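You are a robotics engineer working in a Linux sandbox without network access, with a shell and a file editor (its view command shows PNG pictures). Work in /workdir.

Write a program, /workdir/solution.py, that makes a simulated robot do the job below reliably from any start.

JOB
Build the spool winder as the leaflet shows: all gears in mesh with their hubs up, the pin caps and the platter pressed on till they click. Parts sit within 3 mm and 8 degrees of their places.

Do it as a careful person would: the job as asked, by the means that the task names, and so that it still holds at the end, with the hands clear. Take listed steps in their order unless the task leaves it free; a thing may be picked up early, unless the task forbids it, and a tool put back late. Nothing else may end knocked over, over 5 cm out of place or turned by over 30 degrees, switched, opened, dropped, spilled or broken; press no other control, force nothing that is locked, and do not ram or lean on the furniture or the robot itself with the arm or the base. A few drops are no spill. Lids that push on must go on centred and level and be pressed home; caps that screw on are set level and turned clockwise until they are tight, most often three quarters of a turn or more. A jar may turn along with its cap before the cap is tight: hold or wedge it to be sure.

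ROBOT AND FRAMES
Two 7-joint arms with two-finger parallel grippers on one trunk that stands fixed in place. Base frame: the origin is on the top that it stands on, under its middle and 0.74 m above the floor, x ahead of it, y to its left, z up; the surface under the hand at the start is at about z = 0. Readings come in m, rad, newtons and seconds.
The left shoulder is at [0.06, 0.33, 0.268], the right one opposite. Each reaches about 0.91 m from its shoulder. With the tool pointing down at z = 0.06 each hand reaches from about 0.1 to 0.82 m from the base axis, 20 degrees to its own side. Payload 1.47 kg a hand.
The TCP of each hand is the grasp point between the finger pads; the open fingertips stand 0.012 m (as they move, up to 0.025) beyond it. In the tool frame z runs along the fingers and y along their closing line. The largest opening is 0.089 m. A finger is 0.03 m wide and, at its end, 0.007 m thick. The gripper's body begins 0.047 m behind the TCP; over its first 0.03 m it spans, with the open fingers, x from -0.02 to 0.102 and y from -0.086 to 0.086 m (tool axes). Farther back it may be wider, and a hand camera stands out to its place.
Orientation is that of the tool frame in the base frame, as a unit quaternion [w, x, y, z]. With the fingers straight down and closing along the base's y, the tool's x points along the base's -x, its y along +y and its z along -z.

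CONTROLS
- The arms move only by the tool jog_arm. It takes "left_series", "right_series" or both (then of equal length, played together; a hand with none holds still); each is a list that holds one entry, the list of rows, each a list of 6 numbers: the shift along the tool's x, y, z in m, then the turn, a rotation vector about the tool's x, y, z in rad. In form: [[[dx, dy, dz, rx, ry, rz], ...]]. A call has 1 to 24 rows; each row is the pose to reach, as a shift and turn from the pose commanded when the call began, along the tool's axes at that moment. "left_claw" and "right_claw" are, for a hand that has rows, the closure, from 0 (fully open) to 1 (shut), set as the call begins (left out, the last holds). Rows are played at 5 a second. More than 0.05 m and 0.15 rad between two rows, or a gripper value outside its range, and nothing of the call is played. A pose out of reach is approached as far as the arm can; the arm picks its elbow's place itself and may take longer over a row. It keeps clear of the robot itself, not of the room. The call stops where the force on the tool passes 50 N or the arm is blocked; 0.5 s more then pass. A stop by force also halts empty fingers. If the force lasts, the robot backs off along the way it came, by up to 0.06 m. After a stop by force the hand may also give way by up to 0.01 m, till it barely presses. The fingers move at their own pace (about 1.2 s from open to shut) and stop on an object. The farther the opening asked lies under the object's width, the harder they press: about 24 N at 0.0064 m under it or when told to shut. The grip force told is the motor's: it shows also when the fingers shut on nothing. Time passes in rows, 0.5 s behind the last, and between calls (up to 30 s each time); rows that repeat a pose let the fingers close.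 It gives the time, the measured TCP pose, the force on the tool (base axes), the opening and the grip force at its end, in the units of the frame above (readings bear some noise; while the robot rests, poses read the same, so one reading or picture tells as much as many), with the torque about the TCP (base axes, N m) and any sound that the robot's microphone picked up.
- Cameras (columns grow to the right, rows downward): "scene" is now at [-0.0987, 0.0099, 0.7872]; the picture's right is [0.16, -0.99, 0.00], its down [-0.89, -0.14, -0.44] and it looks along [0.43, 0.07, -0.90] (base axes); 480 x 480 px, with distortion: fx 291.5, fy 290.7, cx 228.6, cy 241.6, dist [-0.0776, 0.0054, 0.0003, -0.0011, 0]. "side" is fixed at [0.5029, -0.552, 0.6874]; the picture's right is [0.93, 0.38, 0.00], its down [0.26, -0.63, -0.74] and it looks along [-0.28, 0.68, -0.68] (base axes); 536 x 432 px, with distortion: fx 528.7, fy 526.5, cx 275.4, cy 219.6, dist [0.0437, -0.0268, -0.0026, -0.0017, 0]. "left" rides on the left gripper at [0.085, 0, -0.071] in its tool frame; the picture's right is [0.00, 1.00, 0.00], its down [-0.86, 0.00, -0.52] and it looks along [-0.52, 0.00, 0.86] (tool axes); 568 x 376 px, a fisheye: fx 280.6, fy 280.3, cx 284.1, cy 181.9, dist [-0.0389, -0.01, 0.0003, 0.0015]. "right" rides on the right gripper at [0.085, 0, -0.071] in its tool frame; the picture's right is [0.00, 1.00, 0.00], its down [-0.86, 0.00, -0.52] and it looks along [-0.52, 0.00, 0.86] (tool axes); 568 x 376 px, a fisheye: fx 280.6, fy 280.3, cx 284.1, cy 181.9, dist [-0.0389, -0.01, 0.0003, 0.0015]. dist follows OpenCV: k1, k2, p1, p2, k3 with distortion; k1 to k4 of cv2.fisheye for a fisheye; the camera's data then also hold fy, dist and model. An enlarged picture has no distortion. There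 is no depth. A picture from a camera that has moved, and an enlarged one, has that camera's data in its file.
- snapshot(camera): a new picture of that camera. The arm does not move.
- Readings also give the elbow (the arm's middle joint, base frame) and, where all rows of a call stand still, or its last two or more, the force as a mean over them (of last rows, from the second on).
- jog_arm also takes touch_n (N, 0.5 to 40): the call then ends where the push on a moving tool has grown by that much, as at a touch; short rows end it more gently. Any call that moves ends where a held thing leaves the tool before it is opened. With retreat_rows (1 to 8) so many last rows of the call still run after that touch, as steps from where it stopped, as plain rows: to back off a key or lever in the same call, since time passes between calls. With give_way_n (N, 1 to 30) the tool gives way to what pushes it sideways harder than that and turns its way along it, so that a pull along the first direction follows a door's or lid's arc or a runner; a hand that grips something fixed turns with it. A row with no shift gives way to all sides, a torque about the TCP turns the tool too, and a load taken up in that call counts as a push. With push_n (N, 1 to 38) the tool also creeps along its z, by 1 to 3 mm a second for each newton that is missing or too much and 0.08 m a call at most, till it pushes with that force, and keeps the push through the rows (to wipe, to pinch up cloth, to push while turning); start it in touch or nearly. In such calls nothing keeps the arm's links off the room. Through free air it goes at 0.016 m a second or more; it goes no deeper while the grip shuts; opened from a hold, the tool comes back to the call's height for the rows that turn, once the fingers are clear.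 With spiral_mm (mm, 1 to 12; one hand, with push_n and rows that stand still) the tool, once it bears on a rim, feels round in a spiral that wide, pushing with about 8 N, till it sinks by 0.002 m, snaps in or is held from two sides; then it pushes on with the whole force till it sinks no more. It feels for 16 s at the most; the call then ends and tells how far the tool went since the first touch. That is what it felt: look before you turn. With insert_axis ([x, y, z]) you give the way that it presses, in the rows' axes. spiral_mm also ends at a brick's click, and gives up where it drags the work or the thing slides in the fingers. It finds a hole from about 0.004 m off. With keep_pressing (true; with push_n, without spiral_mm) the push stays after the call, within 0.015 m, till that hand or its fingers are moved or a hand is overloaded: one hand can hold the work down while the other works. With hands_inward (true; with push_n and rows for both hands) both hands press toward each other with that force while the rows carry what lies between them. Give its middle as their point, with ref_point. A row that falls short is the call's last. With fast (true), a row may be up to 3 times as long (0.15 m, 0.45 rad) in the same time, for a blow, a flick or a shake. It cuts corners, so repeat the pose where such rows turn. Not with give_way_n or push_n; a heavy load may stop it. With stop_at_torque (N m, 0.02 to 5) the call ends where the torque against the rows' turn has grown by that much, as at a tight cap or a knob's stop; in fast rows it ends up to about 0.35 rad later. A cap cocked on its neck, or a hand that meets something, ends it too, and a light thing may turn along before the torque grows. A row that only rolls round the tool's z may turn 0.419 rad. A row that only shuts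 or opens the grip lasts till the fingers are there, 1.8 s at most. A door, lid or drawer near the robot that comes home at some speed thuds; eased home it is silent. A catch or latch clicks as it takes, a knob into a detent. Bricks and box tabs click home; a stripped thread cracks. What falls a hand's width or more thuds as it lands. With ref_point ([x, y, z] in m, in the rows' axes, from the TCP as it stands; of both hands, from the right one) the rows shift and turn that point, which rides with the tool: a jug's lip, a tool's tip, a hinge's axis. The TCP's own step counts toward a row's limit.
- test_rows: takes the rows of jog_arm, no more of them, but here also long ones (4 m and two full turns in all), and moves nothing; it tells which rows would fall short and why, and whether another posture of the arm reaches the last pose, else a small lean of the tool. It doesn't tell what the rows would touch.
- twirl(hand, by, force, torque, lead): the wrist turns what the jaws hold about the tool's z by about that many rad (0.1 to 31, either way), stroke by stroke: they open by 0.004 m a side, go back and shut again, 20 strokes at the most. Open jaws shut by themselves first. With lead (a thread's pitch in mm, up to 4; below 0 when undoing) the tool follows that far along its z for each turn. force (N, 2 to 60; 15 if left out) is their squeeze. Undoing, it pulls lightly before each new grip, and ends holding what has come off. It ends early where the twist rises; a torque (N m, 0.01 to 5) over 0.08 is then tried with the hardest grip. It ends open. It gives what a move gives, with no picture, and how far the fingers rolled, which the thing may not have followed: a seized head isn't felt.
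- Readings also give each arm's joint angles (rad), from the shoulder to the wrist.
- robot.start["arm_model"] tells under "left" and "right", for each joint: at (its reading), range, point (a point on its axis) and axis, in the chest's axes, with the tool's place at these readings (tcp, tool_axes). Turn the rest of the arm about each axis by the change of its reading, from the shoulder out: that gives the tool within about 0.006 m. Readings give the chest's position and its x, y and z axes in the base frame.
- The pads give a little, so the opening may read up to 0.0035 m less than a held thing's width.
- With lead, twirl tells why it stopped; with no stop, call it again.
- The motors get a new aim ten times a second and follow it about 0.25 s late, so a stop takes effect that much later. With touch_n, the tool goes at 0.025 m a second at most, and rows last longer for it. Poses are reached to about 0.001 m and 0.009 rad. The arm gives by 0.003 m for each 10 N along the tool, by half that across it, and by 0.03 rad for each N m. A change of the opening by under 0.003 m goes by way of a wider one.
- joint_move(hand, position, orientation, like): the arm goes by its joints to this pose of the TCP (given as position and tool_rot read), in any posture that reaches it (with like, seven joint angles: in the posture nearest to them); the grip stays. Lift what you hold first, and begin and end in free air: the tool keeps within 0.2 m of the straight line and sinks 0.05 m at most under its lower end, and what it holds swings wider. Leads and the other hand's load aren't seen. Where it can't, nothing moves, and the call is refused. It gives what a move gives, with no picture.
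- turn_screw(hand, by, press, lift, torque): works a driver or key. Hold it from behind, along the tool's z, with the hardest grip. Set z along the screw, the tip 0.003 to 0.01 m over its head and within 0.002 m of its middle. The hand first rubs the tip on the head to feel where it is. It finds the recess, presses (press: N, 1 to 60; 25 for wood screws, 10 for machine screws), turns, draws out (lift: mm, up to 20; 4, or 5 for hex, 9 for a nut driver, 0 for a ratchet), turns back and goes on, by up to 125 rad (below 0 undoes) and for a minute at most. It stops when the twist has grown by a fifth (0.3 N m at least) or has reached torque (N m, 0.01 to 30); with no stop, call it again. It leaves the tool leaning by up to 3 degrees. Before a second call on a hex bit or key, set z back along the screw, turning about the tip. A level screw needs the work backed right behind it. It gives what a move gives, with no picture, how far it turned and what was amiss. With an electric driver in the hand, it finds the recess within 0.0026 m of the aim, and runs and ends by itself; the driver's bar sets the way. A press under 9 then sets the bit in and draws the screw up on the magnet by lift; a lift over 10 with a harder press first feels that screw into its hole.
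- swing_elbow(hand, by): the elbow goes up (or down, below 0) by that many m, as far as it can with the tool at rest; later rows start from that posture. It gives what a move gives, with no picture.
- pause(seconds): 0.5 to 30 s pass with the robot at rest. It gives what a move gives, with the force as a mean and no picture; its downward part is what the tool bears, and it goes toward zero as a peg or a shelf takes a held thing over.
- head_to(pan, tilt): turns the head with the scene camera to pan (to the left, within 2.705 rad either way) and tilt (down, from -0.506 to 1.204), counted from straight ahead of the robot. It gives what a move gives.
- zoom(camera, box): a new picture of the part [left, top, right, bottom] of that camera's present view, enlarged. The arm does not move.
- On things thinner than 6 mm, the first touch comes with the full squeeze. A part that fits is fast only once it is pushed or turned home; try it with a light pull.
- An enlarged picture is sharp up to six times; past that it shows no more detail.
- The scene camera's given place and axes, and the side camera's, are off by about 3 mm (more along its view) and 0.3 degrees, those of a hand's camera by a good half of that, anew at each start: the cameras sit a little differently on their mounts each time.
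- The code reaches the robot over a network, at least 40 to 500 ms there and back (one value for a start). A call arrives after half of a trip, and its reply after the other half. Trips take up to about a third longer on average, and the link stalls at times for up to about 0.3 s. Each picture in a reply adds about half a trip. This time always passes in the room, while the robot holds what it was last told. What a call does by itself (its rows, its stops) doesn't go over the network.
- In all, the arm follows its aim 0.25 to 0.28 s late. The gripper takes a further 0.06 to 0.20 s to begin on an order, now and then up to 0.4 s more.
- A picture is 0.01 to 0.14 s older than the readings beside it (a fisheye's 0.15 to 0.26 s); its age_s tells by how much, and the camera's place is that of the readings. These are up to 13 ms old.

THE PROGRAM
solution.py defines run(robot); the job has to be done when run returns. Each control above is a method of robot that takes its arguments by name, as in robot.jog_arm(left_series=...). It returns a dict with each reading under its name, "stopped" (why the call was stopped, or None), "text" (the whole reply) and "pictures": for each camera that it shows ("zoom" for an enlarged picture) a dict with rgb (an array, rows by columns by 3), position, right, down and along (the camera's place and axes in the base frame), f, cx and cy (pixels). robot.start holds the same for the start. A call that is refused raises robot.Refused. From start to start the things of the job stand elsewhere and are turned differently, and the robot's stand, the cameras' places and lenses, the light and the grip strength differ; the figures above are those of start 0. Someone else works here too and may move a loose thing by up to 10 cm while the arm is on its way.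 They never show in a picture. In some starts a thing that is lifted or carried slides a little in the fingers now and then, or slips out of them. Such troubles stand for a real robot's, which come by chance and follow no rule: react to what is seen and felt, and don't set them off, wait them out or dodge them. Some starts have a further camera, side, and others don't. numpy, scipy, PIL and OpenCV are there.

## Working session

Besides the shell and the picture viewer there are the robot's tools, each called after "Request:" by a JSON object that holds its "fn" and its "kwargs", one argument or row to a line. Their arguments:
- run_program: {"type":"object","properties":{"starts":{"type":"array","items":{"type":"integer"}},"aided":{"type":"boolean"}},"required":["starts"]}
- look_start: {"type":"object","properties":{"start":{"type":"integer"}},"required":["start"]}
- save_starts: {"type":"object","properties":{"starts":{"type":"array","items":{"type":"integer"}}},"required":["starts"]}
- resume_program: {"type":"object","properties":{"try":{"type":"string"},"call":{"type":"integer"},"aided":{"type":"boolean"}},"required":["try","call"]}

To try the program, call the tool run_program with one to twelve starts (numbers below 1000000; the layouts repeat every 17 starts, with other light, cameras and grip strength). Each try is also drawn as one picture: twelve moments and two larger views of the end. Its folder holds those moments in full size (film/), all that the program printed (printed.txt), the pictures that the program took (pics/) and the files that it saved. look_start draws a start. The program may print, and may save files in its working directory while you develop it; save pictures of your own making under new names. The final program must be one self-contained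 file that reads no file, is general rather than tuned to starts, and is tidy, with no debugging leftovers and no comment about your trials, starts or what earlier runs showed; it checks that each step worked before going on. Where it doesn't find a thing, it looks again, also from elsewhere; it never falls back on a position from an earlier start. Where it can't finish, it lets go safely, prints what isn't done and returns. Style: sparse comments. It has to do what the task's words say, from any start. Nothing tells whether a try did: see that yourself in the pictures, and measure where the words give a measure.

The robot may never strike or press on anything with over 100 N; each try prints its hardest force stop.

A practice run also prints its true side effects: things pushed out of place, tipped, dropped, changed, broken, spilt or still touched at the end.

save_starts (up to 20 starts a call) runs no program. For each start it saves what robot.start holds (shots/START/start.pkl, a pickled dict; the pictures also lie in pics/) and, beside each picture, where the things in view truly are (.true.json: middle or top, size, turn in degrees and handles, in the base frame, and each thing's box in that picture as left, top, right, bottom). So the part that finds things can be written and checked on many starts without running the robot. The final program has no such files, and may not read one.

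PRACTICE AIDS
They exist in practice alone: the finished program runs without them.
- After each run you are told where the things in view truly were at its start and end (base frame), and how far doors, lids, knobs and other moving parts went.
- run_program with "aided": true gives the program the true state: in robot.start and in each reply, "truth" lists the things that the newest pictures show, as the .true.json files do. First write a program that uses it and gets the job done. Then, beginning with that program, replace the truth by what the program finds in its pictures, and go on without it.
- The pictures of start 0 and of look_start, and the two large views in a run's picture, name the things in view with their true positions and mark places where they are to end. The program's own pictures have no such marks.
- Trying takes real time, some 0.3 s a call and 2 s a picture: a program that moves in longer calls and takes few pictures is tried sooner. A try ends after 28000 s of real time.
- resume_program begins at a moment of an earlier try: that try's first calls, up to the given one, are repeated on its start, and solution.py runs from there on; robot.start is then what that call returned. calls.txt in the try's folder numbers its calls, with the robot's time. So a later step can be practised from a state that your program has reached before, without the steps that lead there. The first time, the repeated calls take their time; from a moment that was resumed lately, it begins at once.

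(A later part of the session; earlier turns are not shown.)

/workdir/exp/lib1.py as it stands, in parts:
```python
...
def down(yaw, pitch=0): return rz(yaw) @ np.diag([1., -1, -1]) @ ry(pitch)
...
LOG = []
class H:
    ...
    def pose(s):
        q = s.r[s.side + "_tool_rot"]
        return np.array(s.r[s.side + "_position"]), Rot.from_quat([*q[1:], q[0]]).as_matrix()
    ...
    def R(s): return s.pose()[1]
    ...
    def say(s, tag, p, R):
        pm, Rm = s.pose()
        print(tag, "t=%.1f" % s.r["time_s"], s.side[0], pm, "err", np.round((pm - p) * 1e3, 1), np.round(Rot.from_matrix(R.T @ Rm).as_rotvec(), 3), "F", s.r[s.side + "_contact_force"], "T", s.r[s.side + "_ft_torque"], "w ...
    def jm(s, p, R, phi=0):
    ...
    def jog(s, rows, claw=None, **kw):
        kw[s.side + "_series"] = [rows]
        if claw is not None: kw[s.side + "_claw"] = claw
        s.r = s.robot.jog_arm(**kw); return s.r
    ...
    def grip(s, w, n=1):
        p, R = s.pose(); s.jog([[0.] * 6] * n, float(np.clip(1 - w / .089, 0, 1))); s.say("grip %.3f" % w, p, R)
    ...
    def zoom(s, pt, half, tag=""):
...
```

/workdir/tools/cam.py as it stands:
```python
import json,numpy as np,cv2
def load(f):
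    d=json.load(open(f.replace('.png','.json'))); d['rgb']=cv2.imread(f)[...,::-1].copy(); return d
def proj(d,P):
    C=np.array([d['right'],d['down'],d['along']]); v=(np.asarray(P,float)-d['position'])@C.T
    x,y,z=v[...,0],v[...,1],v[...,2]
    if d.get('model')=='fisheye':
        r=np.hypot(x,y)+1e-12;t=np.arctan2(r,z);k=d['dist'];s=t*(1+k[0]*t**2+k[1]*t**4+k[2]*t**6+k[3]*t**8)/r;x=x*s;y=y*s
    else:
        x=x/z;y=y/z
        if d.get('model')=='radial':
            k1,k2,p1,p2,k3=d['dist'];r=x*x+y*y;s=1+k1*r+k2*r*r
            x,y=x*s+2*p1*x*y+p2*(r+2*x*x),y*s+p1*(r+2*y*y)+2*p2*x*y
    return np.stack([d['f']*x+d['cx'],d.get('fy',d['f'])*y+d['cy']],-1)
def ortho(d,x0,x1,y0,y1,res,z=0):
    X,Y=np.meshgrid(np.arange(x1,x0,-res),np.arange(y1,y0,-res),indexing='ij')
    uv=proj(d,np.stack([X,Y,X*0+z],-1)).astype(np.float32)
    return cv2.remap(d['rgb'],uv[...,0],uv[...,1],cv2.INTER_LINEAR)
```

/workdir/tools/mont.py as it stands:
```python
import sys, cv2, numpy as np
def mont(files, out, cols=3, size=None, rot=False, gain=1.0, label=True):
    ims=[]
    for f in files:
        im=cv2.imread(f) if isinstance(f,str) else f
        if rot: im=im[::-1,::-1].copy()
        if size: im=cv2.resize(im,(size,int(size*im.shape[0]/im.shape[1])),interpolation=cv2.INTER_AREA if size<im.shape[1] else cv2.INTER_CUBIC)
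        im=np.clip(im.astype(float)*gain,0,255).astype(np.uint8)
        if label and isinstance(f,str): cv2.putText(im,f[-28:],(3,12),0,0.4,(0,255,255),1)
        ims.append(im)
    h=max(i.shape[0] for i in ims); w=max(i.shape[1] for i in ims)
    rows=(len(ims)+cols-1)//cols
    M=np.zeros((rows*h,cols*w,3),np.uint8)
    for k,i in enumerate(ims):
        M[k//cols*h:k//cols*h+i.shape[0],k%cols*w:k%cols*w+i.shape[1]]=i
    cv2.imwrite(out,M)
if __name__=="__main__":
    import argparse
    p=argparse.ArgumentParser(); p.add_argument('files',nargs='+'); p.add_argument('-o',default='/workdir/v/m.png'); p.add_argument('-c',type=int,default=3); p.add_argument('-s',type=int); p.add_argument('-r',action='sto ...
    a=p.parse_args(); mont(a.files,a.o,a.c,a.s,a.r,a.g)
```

```bash
cd /workdir; d=$(ls -d runs/* | tail -1); ls $d; sed -e 's/F \[.* None//' $d/printed.txt | cut -c1-250 | head -120
```

```text
calls.txt
film
film.png
log.pkl
pics
printed.txt
solution.py
jm t=1.9 r [ 0.3495 -0.4505  0.2998] err [-0.5 -0.5 -0.2] [0.003 0.003 0.001]  [-0.41 -0.56  0.01  2.35  0.01  1.36 -1.9 ] 
jm t=8.3 l [0.3142 0.1706 0.16  ] err [ 0.2 -0.4  0. ] [ 0.001 -0.004  0.004]  [-0.55 -0.51 -0.01  2.72 -0.    0.93  2.24] 
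go t=9.3 l [0.3141 0.1709 0.1601] err [-0.1  0.3  0.1] [-0.001  0.004 -0.008]  [-0.55 -0.51 -0.    2.72 -0.01  0.93  2.24] 
go t=10.6 l [0.3144 0.1717 0.1149] err [ 0.4  0.7 -0.1] [-0.002 -0.     0.002]  [-0.56 -0.4  -0.    2.79 -0.    0.76  2.24] 
go t=11.4 l [0.3144 0.1716 0.1152] err [0.4 0.6 0.2] [-0.002 -0.002  0.002]  [-0.56 -0.41 -0.    2.79  0.    0.76  2.24] 
go t=12.2 l [0.3128 0.1699 0.1153] err [-1.2 -1.1  0.3] [-0.002 -0.002  0.002]  [-0.56 -0.41 -0.01  2.79 -0.    0.76  2.24] 
jm t=14.4 l [0.314  0.1711 0.1598] err [ 0.   0.1 -0.2] [ 0.004 -0.002  0.002]  [-0.55 -0.51 -0.01  2.72 -0.    0.93  1.14] 
go t=15.4 l [0.3142 0.1711 0.1598] err [0.2 0.  0. ] [-0.005  0.003 -0.006]  [-0.55 -0.51 -0.    2.72 -0.01  0.93  1.14] 
go t=16.5 l [0.3132 0.172  0.1163] err [-0.8  1.   1.3] [ 0.001 -0.002  0.002]  [-0.55 -0.42 -0.01  2.8  -0.    0.76  1.14] 
go t=17.3 l [0.3147 0.1703 0.1153] err [ 0.7 -0.7  0.3] [ 0.004 -0.002  0.002]  [-0.56 -0.4  -0.01  2.79 -0.    0.75  1.14] 
go t=18.1 l [0.3134 0.171  0.1142] err [-0.6  0.  -0.8] [-0.005  0.003  0.002]  [-0.56 -0.4  -0.    2.79 -0.01  0.76  1.15] 
jm t=20.2 l [0.3144 0.1708 0.1603] err [ 0.4 -0.2  0.3] [-0.001  0.004 -0.003]  [-0.55 -0.51 -0.01  2.72 -0.    0.93  0.04] 
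go t=21.2 l [0.3142 0.1708 0.1599] err [-0.2  0.  -0.4] [ 0.005 -0.004  0.007]  [-0.55 -0.51 -0.01  2.72 -0.    0.93  0.04] 
go t=22.3 l [0.3139 0.1722 0.1146] err [-0.1  1.2 -0.4] [-0.004 -0.005 -0.005]  [-0.55 -0.4  -0.01  2.79 -0.01  0.76  0.05] 
go t=23.1 l [0.3139 0.1707 0.1147] err [-0.1 -0.3 -0.3] [0.003 0.003 0.003]  [-0.55 -0.41 -0.01  2.8  -0.    0.75  0.04] 
go t=23.9 l [0.3139 0.171  0.1154] err [-0.1  0.   0.4] [-0.003 -0.001 -0.005]  [-0.55 -0.41 -0.01  2.79 -0.01  0.76  0.04] 
jm t=26.0 l [0.314  0.1709 0.1599] err [ 0.  -0.1 -0.1] [0.003 0.003 0.001]  [-0.54 -0.51 -0.02  2.72 -0.01  0.93 -1.06] 
go t=27.0 l [0.3139 0.1708 0.16  ] err [-0.1 -0.1  0.1] [-0.004 -0.007  0.003]  [-0.55 -0.51 -0.01  2.72 -0.02  0.93 -1.04] 
go t=28.1 l [0.314  0.1714 0.1147] err [ 0.   0.4 -0.3] [ 0.003  0.003 -0.005]  [-0.53 -0.4  -0.03  2.79 -0.01  0.76 -1.06] 
go t=28.9 l [0.3145 0.1702 0.1153] err [ 0.5 -0.8  0.3] [0.001 0.004 0.003]  [-0.54 -0.4  -0.03  2.79 -0.01  0.76 -1.05] 
go t=29.7 l [0.3139 0.1713 0.1152] err [-0.1  0.3  0.2] [-0.005 -0.005  0.003]  [-0.54 -0.41 -0.02  2.79 -0.02  0.75 -1.04] 
jm t=31.9 l [0.314  0.1706 0.1599] err [ 0.  -0.4 -0.1] [ 0.001  0.001 -0.002]  [-0.56 -0.51 -0.    2.72 -0.    0.93 -2.16] 
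go t=32.9 l [0.314  0.1709 0.16  ] err [0.  0.3 0.1] [ 0.001  0.001 -0.002]  [-0.56 -0.51 -0.    2.72 -0.    0.93 -2.16] 
go t=34.0 l [0.3148 0.1698 0.1154] err [ 0.8 -1.2  0.4] [-0.003 -0.     0.007]  [-0.55 -0.4  -0.01  2.79 -0.    0.75 -2.15] 
go t=34.8 l [0.313  0.1714 0.1147] err [-1.   0.4 -0.3] [-0.004 -0.001  0.001]  [-0.55 -0.41 -0.01  2.8  -0.    0.75 -2.16] 
go t=35.6 l [0.3143 0.1708 0.1147] err [ 0.3 -0.2 -0.3] [ 0.003 -0.003  0.001]  [-0.55 -0.4  -0.    2.79 -0.01  0.76 -2.15] 
dict_keys(['stopped', '3.16 times; it has an f, cx and cy of its own', 'truth'])
go t=36.7 l [0.3141 0.1709 0.1614] err [-0.2  0.1  1.4] [-0.001 -0.001  0.   ]  [-0.54 -0.51 -0.01  2.72 -0.01  0.93 -2.15] 
jm t=41.9 l [0.4023 0.3962 0.1601] err [0.3 0.2 0.1] [0.003 0.003 0.   ]  [ 0.15 -0.32  0.04  2.57  0.01  0.89  1.78] 
    wanted [ 0.19 -0.32 -0.    2.57  0.    0.89  1.79]
go t=43.1 l [0.4004 0.3981 0.0897] err [-1.6  2.1 -0.3] [0. 0. 0.]  [ 0.14 -0.16  0.06  2.66  0.01  0.64  1.79] 
go t=44.2 l [0.4015 0.3976 0.1603] err [ 1.1 -0.5  0.3] [ 0.001 -0.001 -0.001]  [ 0.14 -0.33  0.06  2.58  0.02  0.88  1.78] 
jm t=45.1 l [0.403  0.4361 0.1602] err [-0.2  0.1  0.2] [0.003 0.006 0.   ]  [ 0.3  -0.28 -0.    2.54 -0.01  0.88  1.91] 
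go t=46.3 l [0.4026 0.4353 0.0895] err [-0.6 -0.7 -0.5] [-0.001 -0.001 -0.   ]  [ 0.3  -0.12  0.    2.63 -0.    0.64  1.9 ] 
go t=47.5 l [0.4025 0.4355 0.1607] err [-0.1  0.2  0.7] [ 0.003 -0.     0.   ]  [ 0.29 -0.29  0.01  2.54 -0.    0.88  1.9 ] 
jm t=49.1 l [0.3781 0.3777 0.1594] err [ 0.1 -0.3 -0.6] [0.002 0.001 0.001]  [ 0.15 -0.42  0.    2.66 -0.    0.9   2.65] 
go t=50.3 l [0.3772 0.3802 0.0924] err [-0.8  2.2  2.4] [ 0.002  0.001 -0.002]  [ 0.14 -0.26  0.02  2.75  0.    0.65  2.66] 
go t=51.4 l [0.3763 0.379  0.1606] err [-0.9 -1.2  0.6] [-0.001 -0.004  0.   ]  [ 0.13 -0.43  0.02  2.66  0.01  0.91  2.65] 
jm t=54.8 l [0.4021 0.2962 0.1007] err [0.1 0.2 0.7] [ 0.003 -0.    -0.   ]  [-2.01  0.9   1.52  2.52 -0.31  0.9   1.46] 
    wanted [-2.01  0.94  1.52  2.51 -0.36  0.91  1.5 ]
go t=56.0 l [0.4001 0.2952 0.028 ] err [-1.9 -0.8 -2. ] [0. 0. 0.]  [-1.83  0.92  1.25  2.52 -0.41  0.74  1.41] 
go t=57.5 l [0.4021 0.2962 0.1615] err [2.  1.  1.5] [0.001 0.003 0.001]  [-2.12  0.9   1.74  2.48 -0.23  1.04  1.52] 
jm t=62.8 l [0.2733 0.399  0.1401] err [0.3 0.  0.1] [ 0.002 -0.002  0.   ]  [ 1.51 -1.62 -1.01  2.85 -1.04  1.76  1.26] 
    wanted [ 1.58 -1.72 -1.02  2.84 -1.08  1.87  1.31]
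go t=64.8 l [0.2708 0.3991 0.0696] err [-2.2  0.1 -0.4] [-0.    -0.    -0.002]  [ 0.8  -0.71 -0.67  3.06 -0.61  0.78  0.72] 
go t=66.2 l [0.2714 0.3999 0.1601] err [0.6 0.8 0.1] [ 0.002  0.004 -0.   ]  [ 0.83 -0.99 -0.5   2.91 -0.44  1.19  0.7 ] 
refused [0.2611 0.3524 0.14  ] [ 1.32 -1.78 -0.98  2.9  -1.03  1.9   2.31] it found no way there; nothing moved
go t=68.1 l [0.2626 0.3512 0.0689] err [ 1.5 -1.2 -1.1] [-0.002 -0.006  0.002]  [ 0.43 -0.78 -0.51  3.13 -0.5   0.79  0.42] 
go t=69.4 l [0.2603 0.3512 0.16  ] err [-2.3  0.   0. ] [-0.     0.006 -0.002]  [ 0.47 -1.07 -0.37  2.97 -0.34  1.23  0.4 ] 
jm t=71.8 l [0.4002 0.3301 0.5004] err [0.2 0.1 0.4] [ 0.003 -0.003 -0.003]  [-0.   -0.3   0.    1.54  0.    1.9   1.5 ] 
jm t=76.6 r [0.3139 0.1708 0.1596] err [-0.1 -0.2 -0.4] [ 0.001  0.002 -0.003]  [ 1.07  0.37  0.04  1.76 -0.02  1.01  1.71] 
    wanted [1.1  0.37 0.   1.76 0.   1.01 1.7 ]
go t=77.6 r [0.3146 0.171  0.1155] err [0.6 0.  0.5] [-0.003 -0.003  0.006]  [ 1.06  0.43  0.04  1.81 -0.02  0.91  1.72] 
go t=78.4 r [0.3143 0.1708 0.1156] err [ 0.3 -0.2  0.6] [ 0.005  0.003 -0.005]  [ 1.06  0.42  0.04  1.82 -0.02  0.9   1.71] 
go t=79.5 r [0.312  0.1717 0.1604] err [-2.3  0.9  0.4] [ 0.001 -0.002  0.   ]  [ 1.06  0.36  0.05  1.77 -0.02  1.    1.72] 
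jm t=82.1 r [0.3138 0.1707 0.1602] err [-0.2 -0.3  0.2] [ 0.003 -0.001  0.001]  [ 1.07  0.37  0.03  1.76 -0.01  1.01  0.11] 
    wanted [1.1  0.37 0.   1.76 0.   1.01 0.1 ]
go t=83.1 r [0.3137 0.1723 0.1154] err [-0.3  1.3  0.4] [-0.004 -0.002  0.001]  [ 1.07  0.43  0.04  1.81 -0.02  0.91  0.12] 
go t=83.9 r [0.3137 0.1707 0.1145] err [-0.3 -0.3 -0.5] [-0.004 -0.002  0.001]  [ 1.07  0.43  0.04  1.81 -0.02  0.9   0.12] 
go t=85.0 r [0.3149 0.1688 0.1595] err [ 1.2 -1.9 -0.5] [0. 0. 0.]  [ 1.06  0.36  0.04  1.77 -0.02  1.01  0.11] 
jm t=87.6 r [0.3143 0.1705 0.1602] err [ 0.3 -0.5  0.2] [-0.001  0.002 -0.001]  [ 1.02  0.37  0.09  1.77 -0.04  1.01 -1.48] 
    wanted [ 1.1   0.37 -0.    1.76  0.    1.01 -1.5 ]
go t=88.7 r [0.3145 0.1703 0.1141] err [ 0.5 -0.7 -0.9] [-0.001  0.002  0.001]  [ 1.07  0.43  0.04  1.82 -0.02  0.9  -1.49] 
go t=89.5 r [0.3139 0.172  0.1154] err [-0.1  1.   0.4] [ 0.003 -0.005  0.001]  [ 1.07  0.43  0.04  1.8  -0.03  0.91 -1.48] 
go t=90.8 r [0.3137 0.1728 0.16  ] err [-0.2  0.8  0. ] [0. 0. 0.]  [ 1.06  0.38  0.05  1.75 -0.03  1.02 -1.48] 
jm t=96.1 r [0.1714 0.2413 0.1301] err [0.4 0.3 0.1] [0.001 0.002 0.001]  [ 1.38  0.47 -0.    1.7  -0.    0.97  2.58] 
go t=97.5 r [0.1687 0.2401 0.0498] err [-2.3 -0.9 -0.2] [0. 0. 0.]  [ 1.38  0.59  0.    1.76 -0.    0.79  2.58] 
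go t=98.8 r [0.1716 0.2404 0.129 ] err [ 2.9  0.3 -1. ] [ 0.002 -0.001  0.   ]  [ 1.38  0.47  0.    1.7  -0.    0.97  2.58] 
refused [0.1638 0.2596 0.13  ] [1.4  0.52 0.   1.61 0.   1.   2.6 ] it found no way there; nothing moved
jm t=100.9 r [0.1794 0.1918 0.1296] err [-0.1  0.1 -0.4] [ 0.006  0.002 -0.   ]  [ 0.27  0.3   1.02  2.37 -0.09  0.18  2.7 ] 
    wanted [ 0.23  0.32  1.06  2.36 -0.15  0.18  2.75]
go t=102.1 r [0.1793 0.1918 0.0501] err [-0.2  0.1  0.1] [-0.005  0.001 -0.   ]  [ 0.64  0.46  0.62  2.37 -0.22 -0.04  2.76] 
go t=103.2 r [0.1782 0.1914 0.1286] err [-1.1 -0.4 -1.4] [0.003 0.001 0.001]  [0.33 0.27 0.98 2.37 0.01 0.17 2.63] 
jm t=105.2 r [ 0.342  -0.1474  0.13  ] err [ 0.  -0.4  0. ] [ 0.003  0.001 -0.005]  [ 0.58 -0.31 -0.    2.66 -0.    0.78  1.77] 
go t=106.6 r [ 0.3395 -0.1478  0.0507] err [-2.5 -0.8  0.7] [-0.002  0.001 -0.   ]  [ 0.57 -0.08  0.01  2.74 -0.    0.48  1.78] 
go t=107.7 r [ 0.3417 -0.1461  0.1293] err [ 2.2  1.7 -0.7] [ 0.004 -0.001  0.   ]  [ 0.56 -0.3   0.02  2.66  0.    0.78  1.77] 
jm t=108.6 r [ 0.3278 -0.1097  0.1297] err [ 0.3  0.  -0.3] [ 0.002  0.003 -0.005]  [ 0.66 -0.26  0.04  2.62  0.01  0.78  1.88] 
    wanted [ 0.69 -0.27 -0.    2.62  0.    0.78  1.89]
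go t=109.8 r [ 0.3265 -0.1108  0.0515] err [-1.  -1.1  1.5] [-0.001 -0.002 -0.   ]  [ 0.64 -0.05  0.05  2.7   0.    0.49  1.88] 
go t=110.9 r [ 0.325  -0.1096  0.1287] err [-1.5  1.2 -1.3] [ 0.003 -0.002  0.   ]  [ 0.64 -0.27  0.06  2.64  0.02  0.77  1.88] 
jm t=113.0 r [ 0.3503 -0.1963  0.1301] err [-0.2 -0.   0.1] [ 0.004 -0.    -0.001]  [ 1.21 -0.74 -1.14  2.77 -0.24  0.73  1.77] 
    wanted [ 1.25 -0.79 -1.19  2.76 -0.32  0.75  1.83]
go t=114.4 r [ 0.351  -0.1958  0.05  ] err [0.5 0.5 0. ] [-0.005  0.001 -0.002]  [ 1.55 -0.58 -1.56  2.81 -0.21  0.43  1.61] 
go t=115.7 r [ 0.3508 -0.1971  0.1302] err [-0.2 -1.3  0.2] [0.004 0.002 0.   ]  [ 1.21 -0.73 -1.13  2.77 -0.23  0.73  1.76] 
jm t=118.0 r [0.3153 0.0317 0.1296] err [-0.7  0.7 -0.4] [ 0.001  0.002 -0.002]  [ 1.06  0.05 -0.1   2.29  0.    0.8   2.15] 
    wanted [0.95 0.05 0.   2.29 0.   0.81 2.15]
go t=119.2 r [0.3175 0.0296 0.0496] err [ 1.5 -1.4 -0.4] [0. 0. 0.]  [ 1.04  0.22 -0.09  2.35  0.03  0.57  2.13] 
go t=120.5 r [0.3172 0.0306 0.1306] err [-0.3  1.   0.6] [ 0.002 -0.001  0.   ]  [ 1.04  0.04 -0.09  2.29  0.    0.8   2.15] 
jm t=121.4 r [0.3017 0.0684 0.1305] err [0.2 0.1 0.5] [ 0.001  0.002 -0.002]  [ 1.07  0.12 -0.04  2.2   0.    0.82  2.22] 
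    wanted [1.03 0.12 0.   2.2  0.   0.82 2.23]
go t=122.8 r [0.3006 0.0666 0.0485] err [-0.9 -1.7 -1.5] [0. 0. 0.]  [ 1.    0.28  0.02  2.27 -0.02  0.6   2.24] 
go t=124.2 r [0.3021 0.067  0.1331] err [1.5 0.4 3.1] [ 0.002 -0.001  0.   ]  [ 0.99  0.11  0.03  2.2  -0.01  0.83  2.23] 
jm t=126.5 r [ 0.3244 -0.018   0.1297] err [-0.1  0.3 -0.3] [-0.     0.001 -0.   ]  [ 1.96 -0.54 -1.31  2.67 -0.2   0.39  2.2 ] 
    wanted [ 1.98 -0.58 -1.34  2.66 -0.3   0.41  2.27]
go t=127.7 r [ 0.3249 -0.0185  0.0499] err [ 0.4 -0.2 -0.1] [0. 0. 0.]  [ 2.44 -0.5  -1.84  2.69 -0.13  0.12  2.05] 
go t=129.0 r [ 0.3244 -0.0194  0.1308] err [-0.5 -0.9  0.8] [0.006 0.001 0.   ]  [ 1.93 -0.53 -1.29  2.67 -0.17  0.39  2.18] 
jm t=131.4 r [ 0.4092 -0.1451  0.1305] err [ 0.2 -0.1  0.5] [-0.001  0.003  0.001]  [ 0.49 -0.1  -0.    2.46 -0.    0.78  1.69] 
go t=132.8 r [ 0.408  -0.1442  0.0489] err [-1.   0.8 -1.1] [0. 0. 0.]  [ 0.49  0.1   0.    2.52 -0.01  0.52  1.7 ] 
go t=134.2 r [ 0.4088 -0.1427  0.1311] err [0.8 1.5 1.1] [0.003 0.001 0.002]  [ 0.48 -0.1   0.01  2.46 -0.    0.78  1.7 ] 
jm t=135.1 r [ 0.3947 -0.1079  0.1305] err [ 0.2 -0.2  0.5] [0.001 0.004 0.001]  [ 0.52 -0.08  0.06  2.44  0.    0.79  1.79] 
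    wanted [ 0.59 -0.08 -0.    2.44  0.    0.79  1.79]
go t=136.5 r [ 0.3957 -0.1077  0.0479] err [ 1.2  0.  -2.1] [-0.001 -0.002  0.002]  [ 0.52  0.12  0.07  2.49 -0.02  0.52  1.81] 
go t=137.9 r [ 0.396  -0.1077  0.13  ] err [0.3 0.  0. ] [ 0.003  0.001 -0.002]  [ 0.51 -0.08  0.08  2.44  0.    0.78  1.78] 
jm t=140.2 r [ 0.4172 -0.194   0.1302] err [-0.3  0.3  0.2] [ 0.004 -0.    -0.001]  [ 1.52 -0.63 -1.4   2.55 -0.18  0.72  1.7 ] 
    wanted [ 1.54 -0.68 -1.42  2.54 -0.26  0.74  1.76]
go t=141.6 r [ 0.4172 -0.1942  0.0492] err [-0.3  0.1 -0.8] [-0.005 -0.002 -0.002]  [ 1.85 -0.62 -1.8   2.58 -0.23  0.49  1.62] 
go t=142.9 r [ 0.4165 -0.1926  0.1305] err [-0.7  1.6  0.5] [0.003 0.003 0.002]  [ 1.52 -0.62 -1.39  2.55 -0.17  0.72  1.7 ] 
no ik [ 0.05 -0.1   0.15]
jm t=147.6 r [ 0.2006 -0.0507  0.0998] err [ 0.6 -0.7 -0.2] [ 0.004  0.002 -0.001]  [-0.82  0.83  1.54  2.52 -0.26  1.02  1.27] 
    wanted [-0.81  0.87  1.54  2.51 -0.3   1.04  1.31]
jm t=149.9 r [0.1503 0.1001 0.1505] err [0.3 0.1 0.5] [0.001 0.003 0.005]  [ 0.41  0.45  0.92  1.89 -0.02  1.34  0.76] 
```

```bash
cd /workdir/tools; python3 - <<'EOF'
import pickle,cv2,numpy as np
from mont import mont
L=pickle.load(open('../runs/005_start11/log.pkl','rb'))
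print([(i,d['tag']) for i,d in enumerate(L)])
def im(i):
    a=L[i]['rgb'][...,::-1].copy();cv2.putText(a,str(i),(5,25),0,.9,(0,255,255),2);return a
mont([im(i) for i,d in enumerate(L) if d['tag'] in('sun gear','planet gear','bronze bush','pin cap')],'../v/a.png',4,420,gain=1.3)
mont([im(i) for i,d in enumerate(L) if d['tag'] in('spool platter','ring gear','mast')]+[im(0),im(4)],'../v/b.png',4,420,gain=1.3)
EOF
```

```text
[(0, 'basefar'), (1, 'base'), (2, 'basefar'), (3, 'base'), (4, 'basefar'), (5, 'base'), (6, 'basefar'), (7, 'base'), (8, 'basefar'), (9, 'base'), (10, 'spool platter'), (11, 'spool platter'), (12, 'spool platter'), (13, 'spool platter'), (14, 'ring gear'), (15, 'ring gear'), (16, 'base'), (17, 'base'), (18, 'base'), (19, 'sun gear'), (20, 'sun gear'), (21, 'planet gear'), (22, 'planet gear'), (23, 'planet gear'), (24, 'bronze bush'), (25, 'bronze bush'), (26, 'bronze bush'), (27, 'pin cap'), (28, 'pin cap'), (29, 'pin cap'), (30, 'mast'), (31, 'mast')]
```

View /workdir/v/a.png

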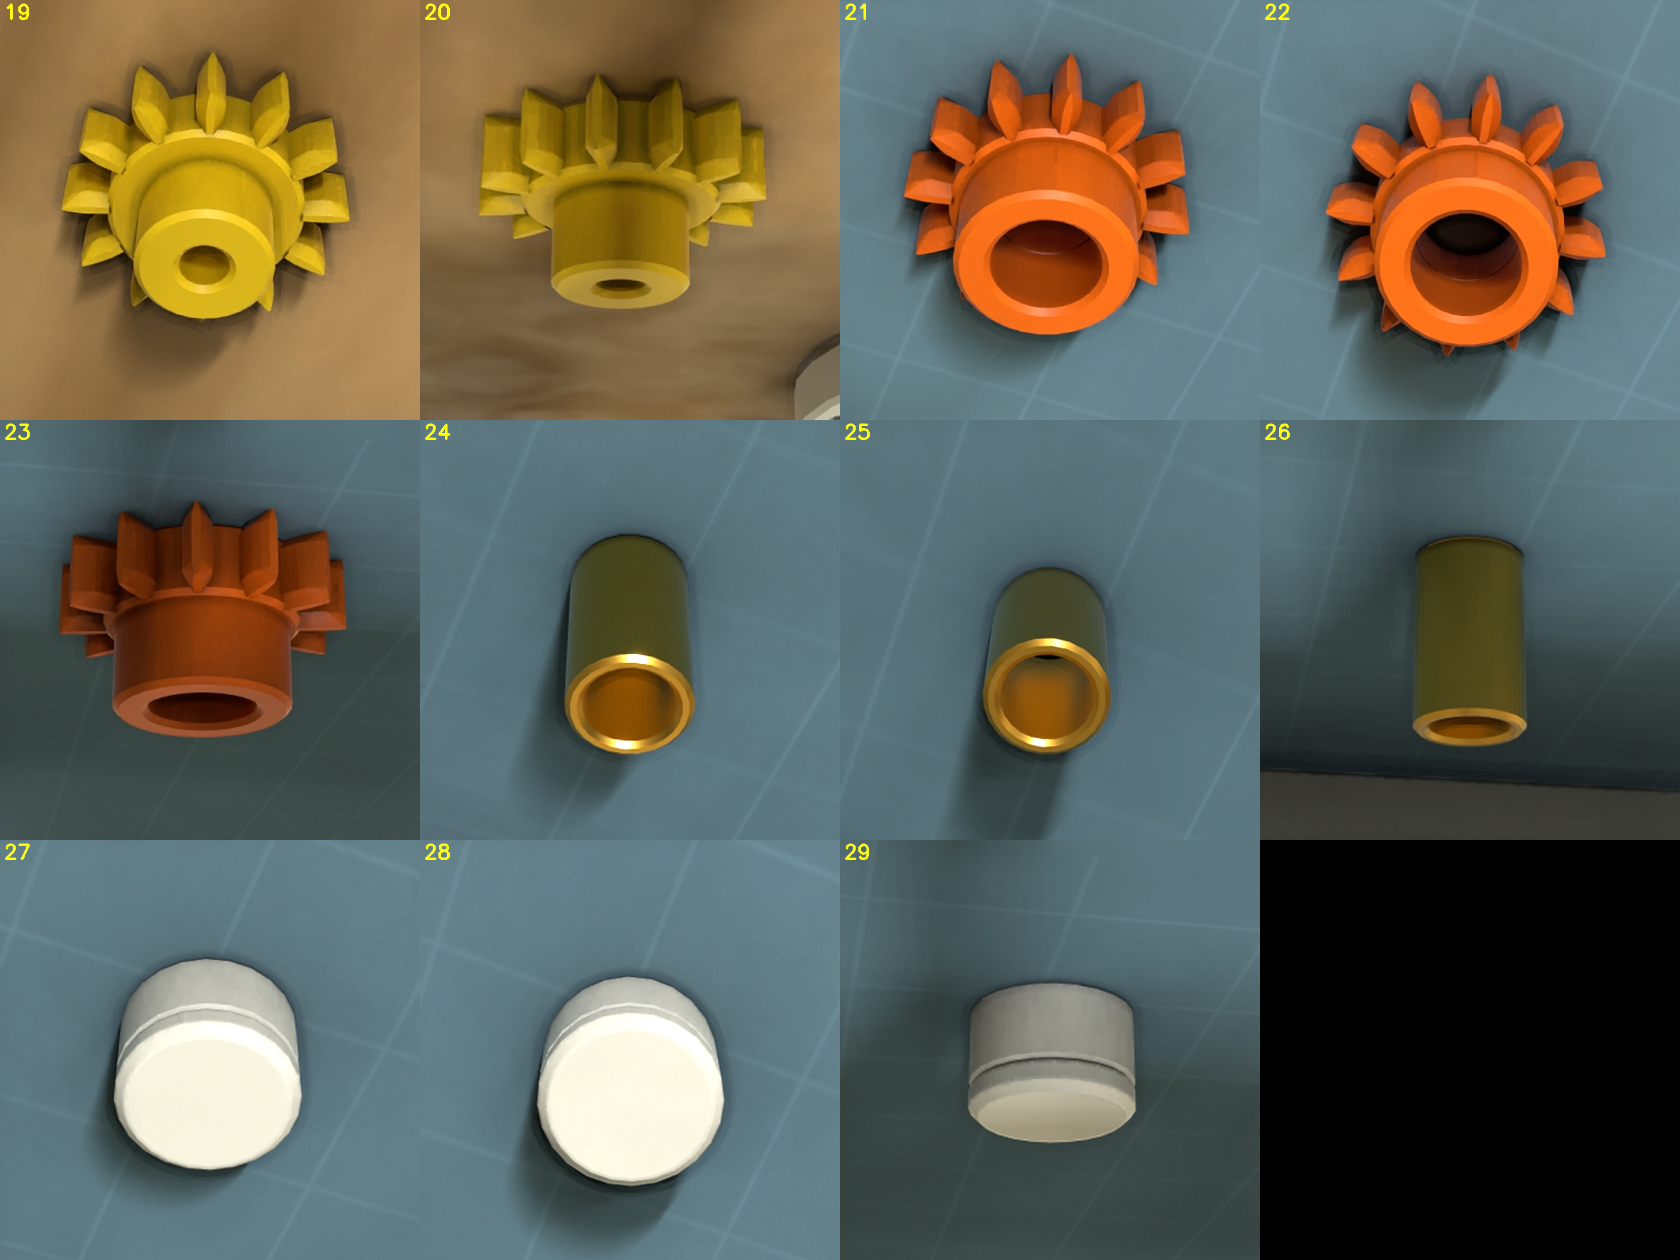

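View /workdir/v/b.png

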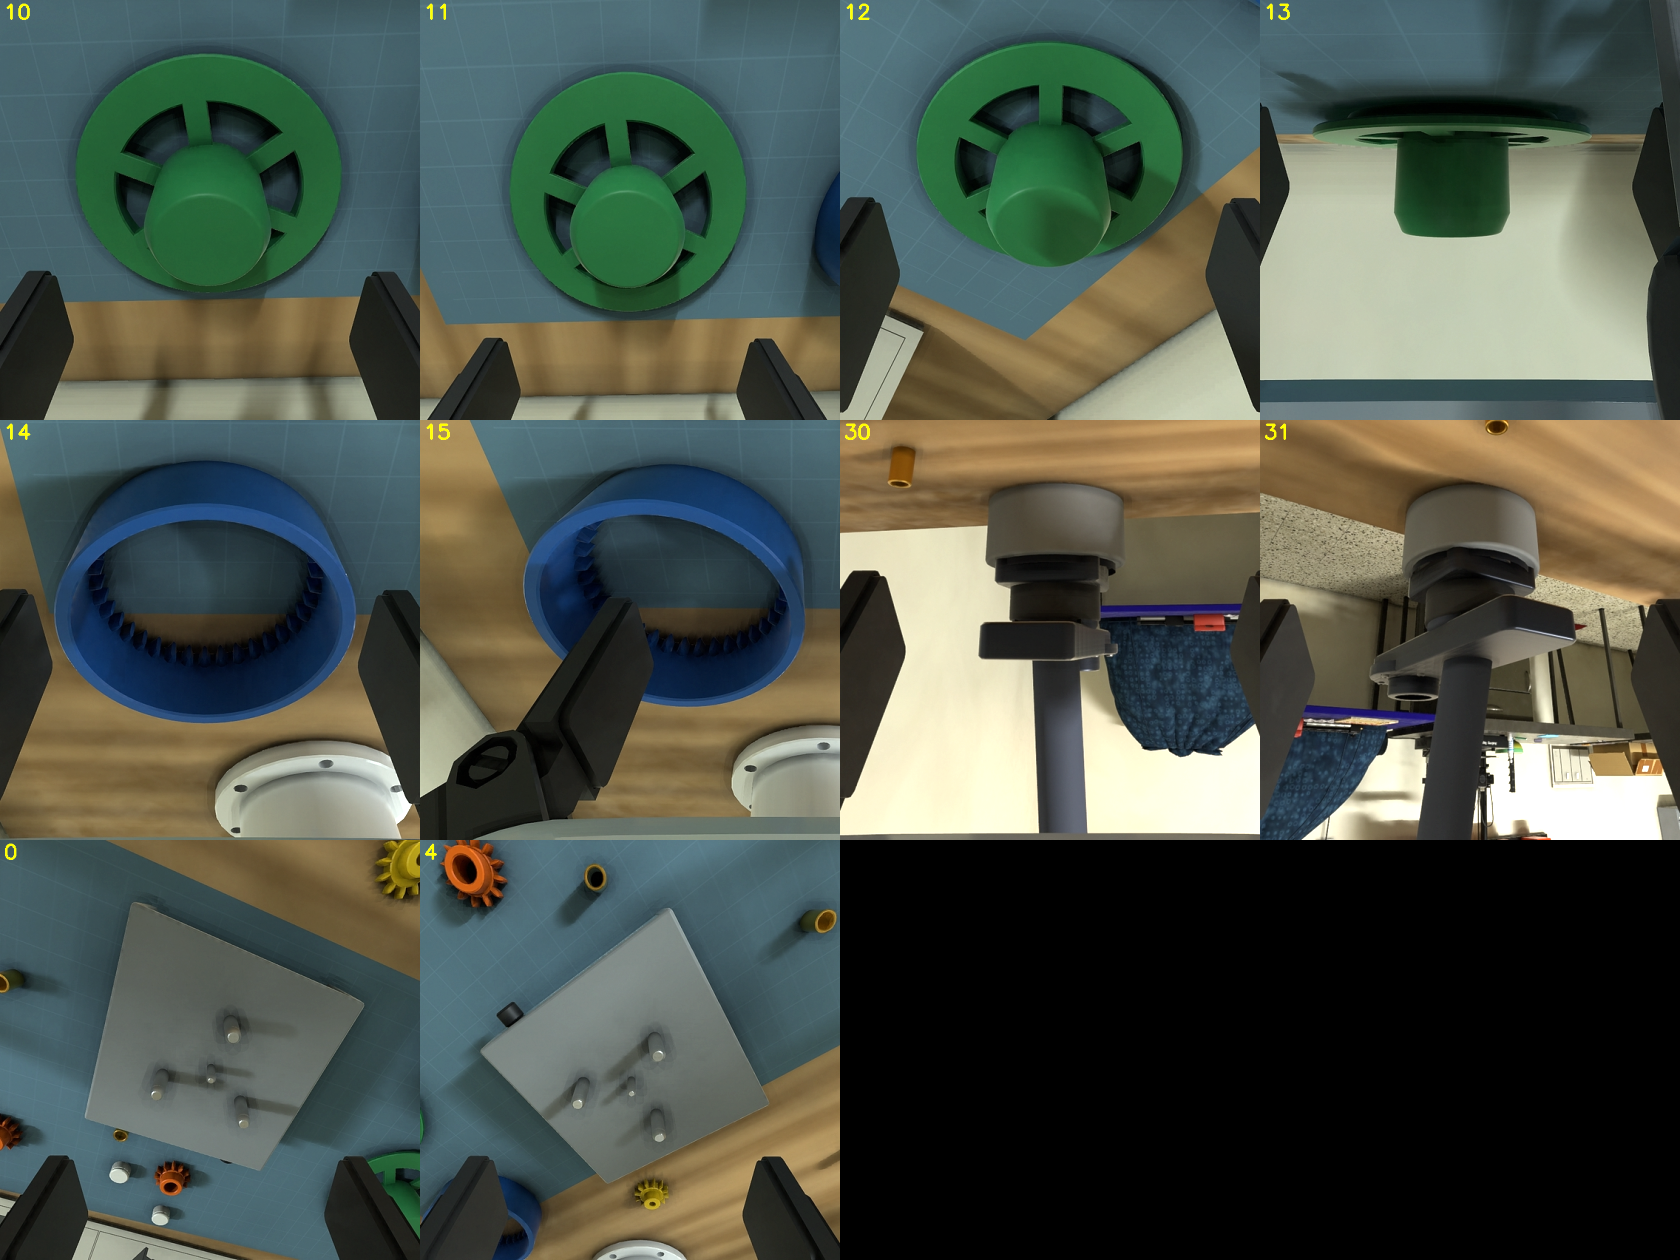

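```bash
cd /workdir/tools; python3 - <<'EOF'
import pickle,cv2,numpy as np
from mont import mont
from cam import *
np.set_printoptions(precision=4,suppress=True,linewidth=150)
L=pickle.load(open('../runs/005_start11/log.pkl','rb'))
for i in (0,1,3,5,7,16,17,18,20):
    d=L[i];C=np.array([d['right'],d['down'],d['along']]);print(i,d['R'].T@(d['position']-d['p']),(C@d['R']).ravel())
ims=[]
for i in (1,3,5,7,9,16,17,18):
    d=L[i]
    a=ortho(d,.265,.355,.126,.216,.0002,z=.081)[...,::-1].copy();ims.append(a)
mont(ims,'../v/a.png',4,gain=1.3)
EOF
```

```text
0 [ 0.0843  0.     -0.0708] [ 0.0003  1.      0.0008 -0.8569  0.0005 -0.5155 -0.5155 -0.0005  0.8569]
1 [ 0.0844 -0.0003 -0.0705] [ 0.0016  0.9999  0.0004 -0.856   0.0016 -0.517  -0.517   0.0005  0.856 ]
3 [ 0.0852 -0.0004 -0.0709] [ 0.0002  0.9999  0.0005 -0.856   0.0005 -0.5169 -0.5169 -0.0003  0.8561]
5 [ 0.0856 -0.0004 -0.0707] [ 0.0005  1.     -0.0017 -0.8555 -0.0005 -0.5179 -0.5179  0.0016  0.8555]
7 [ 0.0856  0.0001 -0.0709] [ 0.0014  1.     -0.0012 -0.8558  0.0005 -0.5172 -0.5172  0.0016  0.8559]
16 [ 0.0845  0.0004 -0.0706] [ 0.0003  1.     -0.0003 -0.8553 -0.     -0.5181 -0.5181  0.0005  0.8553]
17 [ 0.0847 -0.0006 -0.0711] [ 0.0006  1.      0.0003 -0.8564  0.0006 -0.5165 -0.5165  0.      0.8563]
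18 [ 0.0861 -0.0004 -0.0708] [ 0.0017  1.      0.0016 -0.8557  0.0023 -0.5176 -0.5177 -0.0004  0.8557]
20 [ 0.0846  0.001  -0.0708] [ 0.0005  1.      0.0014 -0.8562  0.0012 -0.5167 -0.5167 -0.001   0.8562]
```

View /workdir/v/a.png

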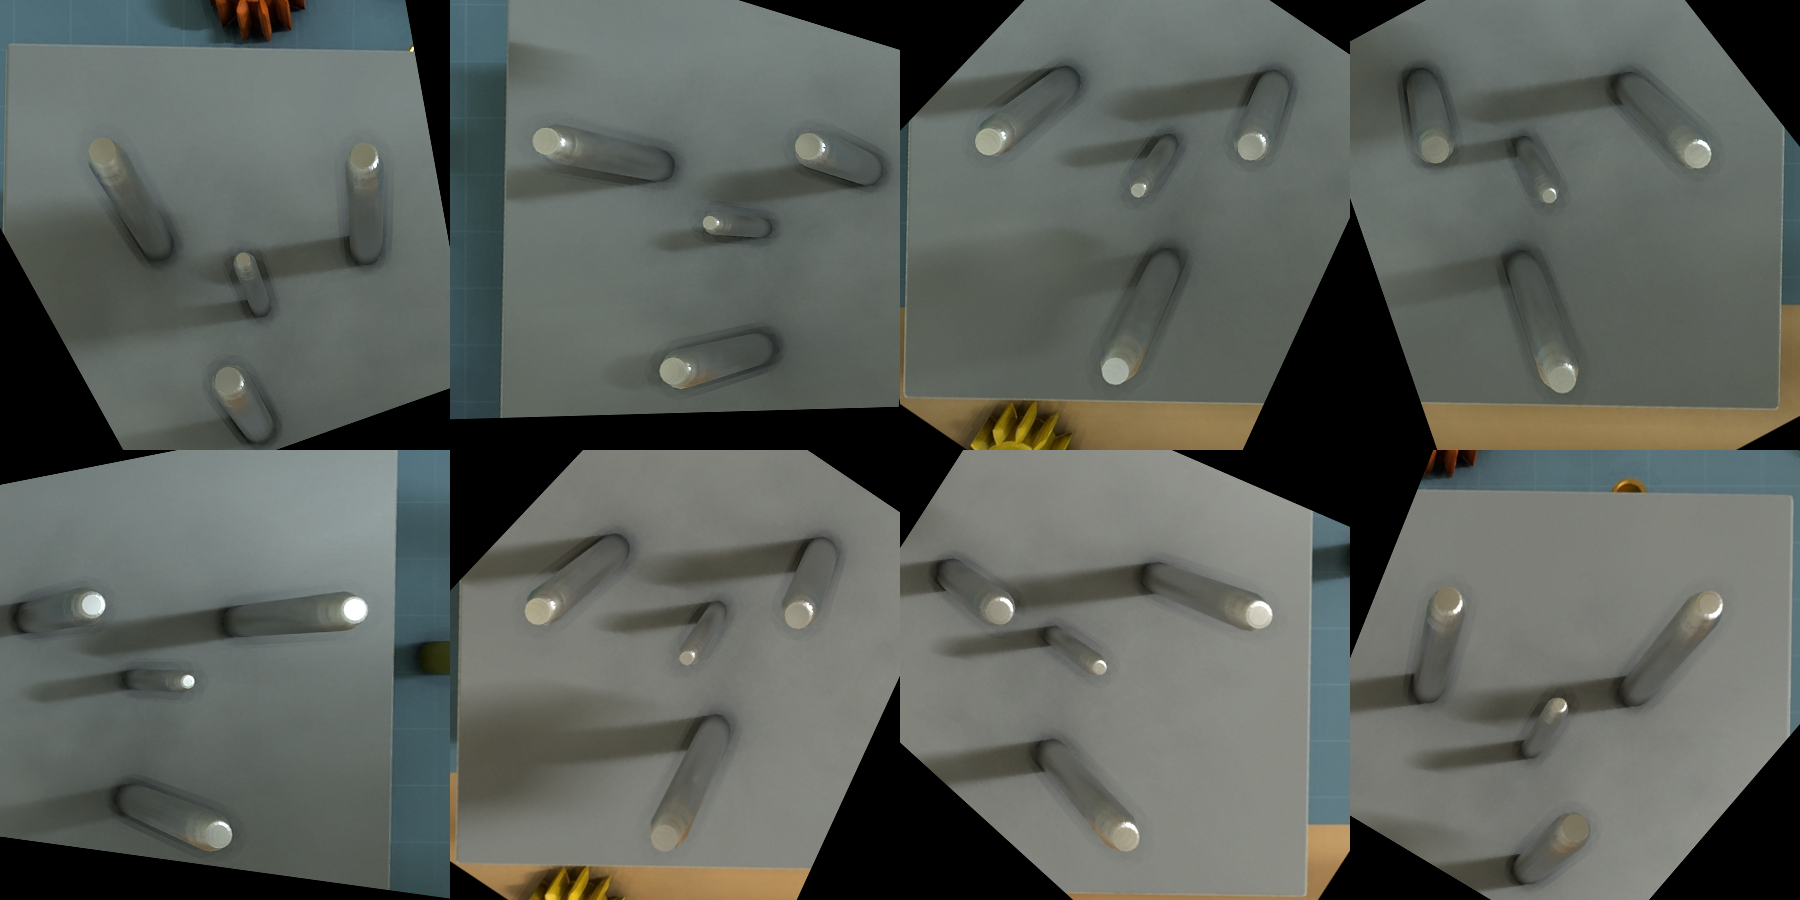

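```bash
cd /workdir/tools; cat > ba.py <<'EOF'
import pickle,cv2,numpy as np,sys
from cam import *
from scipy.optimize import least_squares
from scipy.spatial.transform import Rotation as Rot
np.set_printoptions(precision=3,suppress=True,linewidth=150)
def disc(d,P,r,win=.005):
    res=.0001;h=r+win
    g=ortho(d,P[0]-h,P[0]+h,P[1]-h,P[1]+h,res,z=P[2]).astype(np.float32).mean(2)
    g=np.log(cv2.GaussianBlur(g,(0,0),1)+5);gx=cv2.Sobel(g,-1,1,0)/8;gy=cv2.Sobel(g,-1,0,1)/8;m=np.hypot(gx,gy)+.02;gx/=m;gy/=m
    n=int(r/res)+4;y,x=np.mgrid[-n:n+1,-n:n+1].astype(np.float32);rr=np.hypot(x,y)+1e-6;w=np.exp(-.5*((rr-r/res)/1.5)**2);w/=w.sum()
    s=cv2.filter2D(gx,-1,-w*x/rr)+cv2.filter2D(gy,-1,-w*y/rr);i,j=np.unravel_index(s.argmax(),s.shape)
    return np.array([P[0]+h-i*res,P[1]+h-j*res,P[2]]),s.max()
if __name__=="__main__":
  L=pickle.load(open('../runs/005_start11/log.pkl','rb'))
  P0=np.array([[.325,.197,.081],[.324,.145,.081],[.279,.172,.081],[.309,.171,.068]])
  obs=[]
  for i,d in enumerate(L):
    if d['tag'].startswith('base'):
        for k in range(4):
            X,s=disc(d,P0[k],.0027 if k<3 else .0014);obs.append((i,k,proj(d,X)))
  def res(x):
    out=[]
    for i,k,uv in obs:
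        d=L[i];e=x[12:18] if d['side']=='left' else x[18:24];C=np.array([d['right'],d['down'],d['along']])
        P=x[3*k:3*k+3]+(x[24:27] if d['side']=='right' else 0)
        v=Rot.from_rotvec(e[3:]).apply(C@(P-d['position']-d['R']@e[:3]))
        out+=list((v[:2]/v[2]-(uv-[d['cx'],d['cy']])/d['f'])*v[2]*1e3)
    return np.array(out+list(x[12:24]/np.array([.002]*3+[.003]*3+[.002]*3+[.003]*3)*.05))
  s=least_squares(res,np.r_[P0.ravel(),np.zeros(15)],x_scale=1e-3)
  print(s.x.reshape(-1,3)*1e3);print(s.fun[:-12].reshape(-1,8))
  P=s.x[:12].reshape(4,3);print(np.linalg.norm((P[:3]-P[3])[:,:2],axis=1)*1e3)
EOF
python3 ba.py
cd ..; cat exp/lib1.py > solution.py; cat >> solution.py <<'EOF'
def main(robot):
    L = H(robot, "left"); R = H(robot, "right")
    def pa(h, p, Rm, n=2):
        for k in range(n):
            h.r = robot.pause(seconds=0.5); h.say("  pause", p, Rm)
    R.jm([0.35, -0.2, 0.3], down(0))
    p = np.array([.33, .15, .2]); D = down(-1.5)
    L.jm(p, D); pa(L, p, D, 3)
    def rel(d, n=1, hold=0):
        nonlocal p
        d = np.array(d, float); p = p + d
        L.jog([[*(D.T @ d * min(k + 1, n) / n), 0, 0, 0] for k in range(n + hold)]); L.say("rel %s" % (d * 1e3), p, D); pa(L, p, D, 1 if hold else 2)
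    rel([0, 0, -.04]); rel([0, 0, -.02], 2, 2); rel([0, 0, 0], 1)
    for k in range(3): rel([.0003, 0, 0], 1, 1)
    for k in range(3): rel([-.0003, 0, 0], 1, 1)
    for k in range(2): rel([0, .001, 0], 1, 1)
    for k in range(2): rel([0, -.001, 0], 1, 1)
    for k in range(3): rel([0, 0, -.003], 1, 1)
    for k in range(2): rel([0, 0, .003], 1, 1)
    L.jm([.3, .1, .2], down(0))
    R.jm([.3, -.06, .2], down(-1.57, -0.9))
    for yaw in (0, -1.57):
        L.jm([.3, .1, .2], down(yaw))
        for w in ((.089, .05, .02) if yaw else (.02,)):
            L.grip(w); R.r = L.r; R.zoom([.3, .1, .25], .12, "grip"); LOG[-1]["other"] = L.pose()
    R.zoom([.3, .1, .2], .045, "grip"); LOG[-1]["other"] = L.pose()
EOF
```

```text
[[325.197 196.973  61.02 ]
 [324.208 144.924  61.45 ]
 [279.665 172.119  61.421]
 [309.882 171.181  52.49 ]
 [ -1.368   1.47   19.735]
 [ -2.577   0.045  -4.494]
 [  0.658   0.395  -4.542]
 [ -5.351   0.555  -3.749]
 [ -1.326   0.214  23.699]]
[[ 0.166 -0.348  0.059 -0.019  0.088 -0.168 -0.02   0.046]
 [-0.051  3.19  -0.03   0.634  0.03   0.27  -0.297  0.065]
 [ 0.367 -0.319  0.067 -0.009  0.009 -0.139 -0.082 -0.158]
 [ 0.27  -0.77   0.018 -0.222 -0.045 -0.387 -0.135  0.2  ]
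 [ 0.267  0.132  0.044  0.147 -0.013  0.072  0.122  0.061]
 [ 0.526 -0.297  0.061 -0.101  0.18  -0.155  0.32  -0.378]
 [-0.321  0.098 -0.309  0.06  -0.408  0.145 -0.202  0.15 ]
 [ 0.208 -0.165  0.036 -0.211  0.053 -0.212 -0.087 -0.024]
 [-0.397 -0.067 -0.045 -0.024 -0.141 -0.12  -0.036  0.014]
 [-0.347 -0.35   0.012 -0.208  0.015 -0.261  0.045 -0.181]
 [ 0.182 -0.39   0.229 -0.09   0.105  0.107 -0.014  0.261]
 [-0.089 -0.413  0.042  0.104 -0.387 -0.069 -0.15  -0.029]
 [-0.052 -0.342 -0.101 -0.056 -0.016  0.914  0.25   0.004]]
[29.996 29.911 30.232]
```

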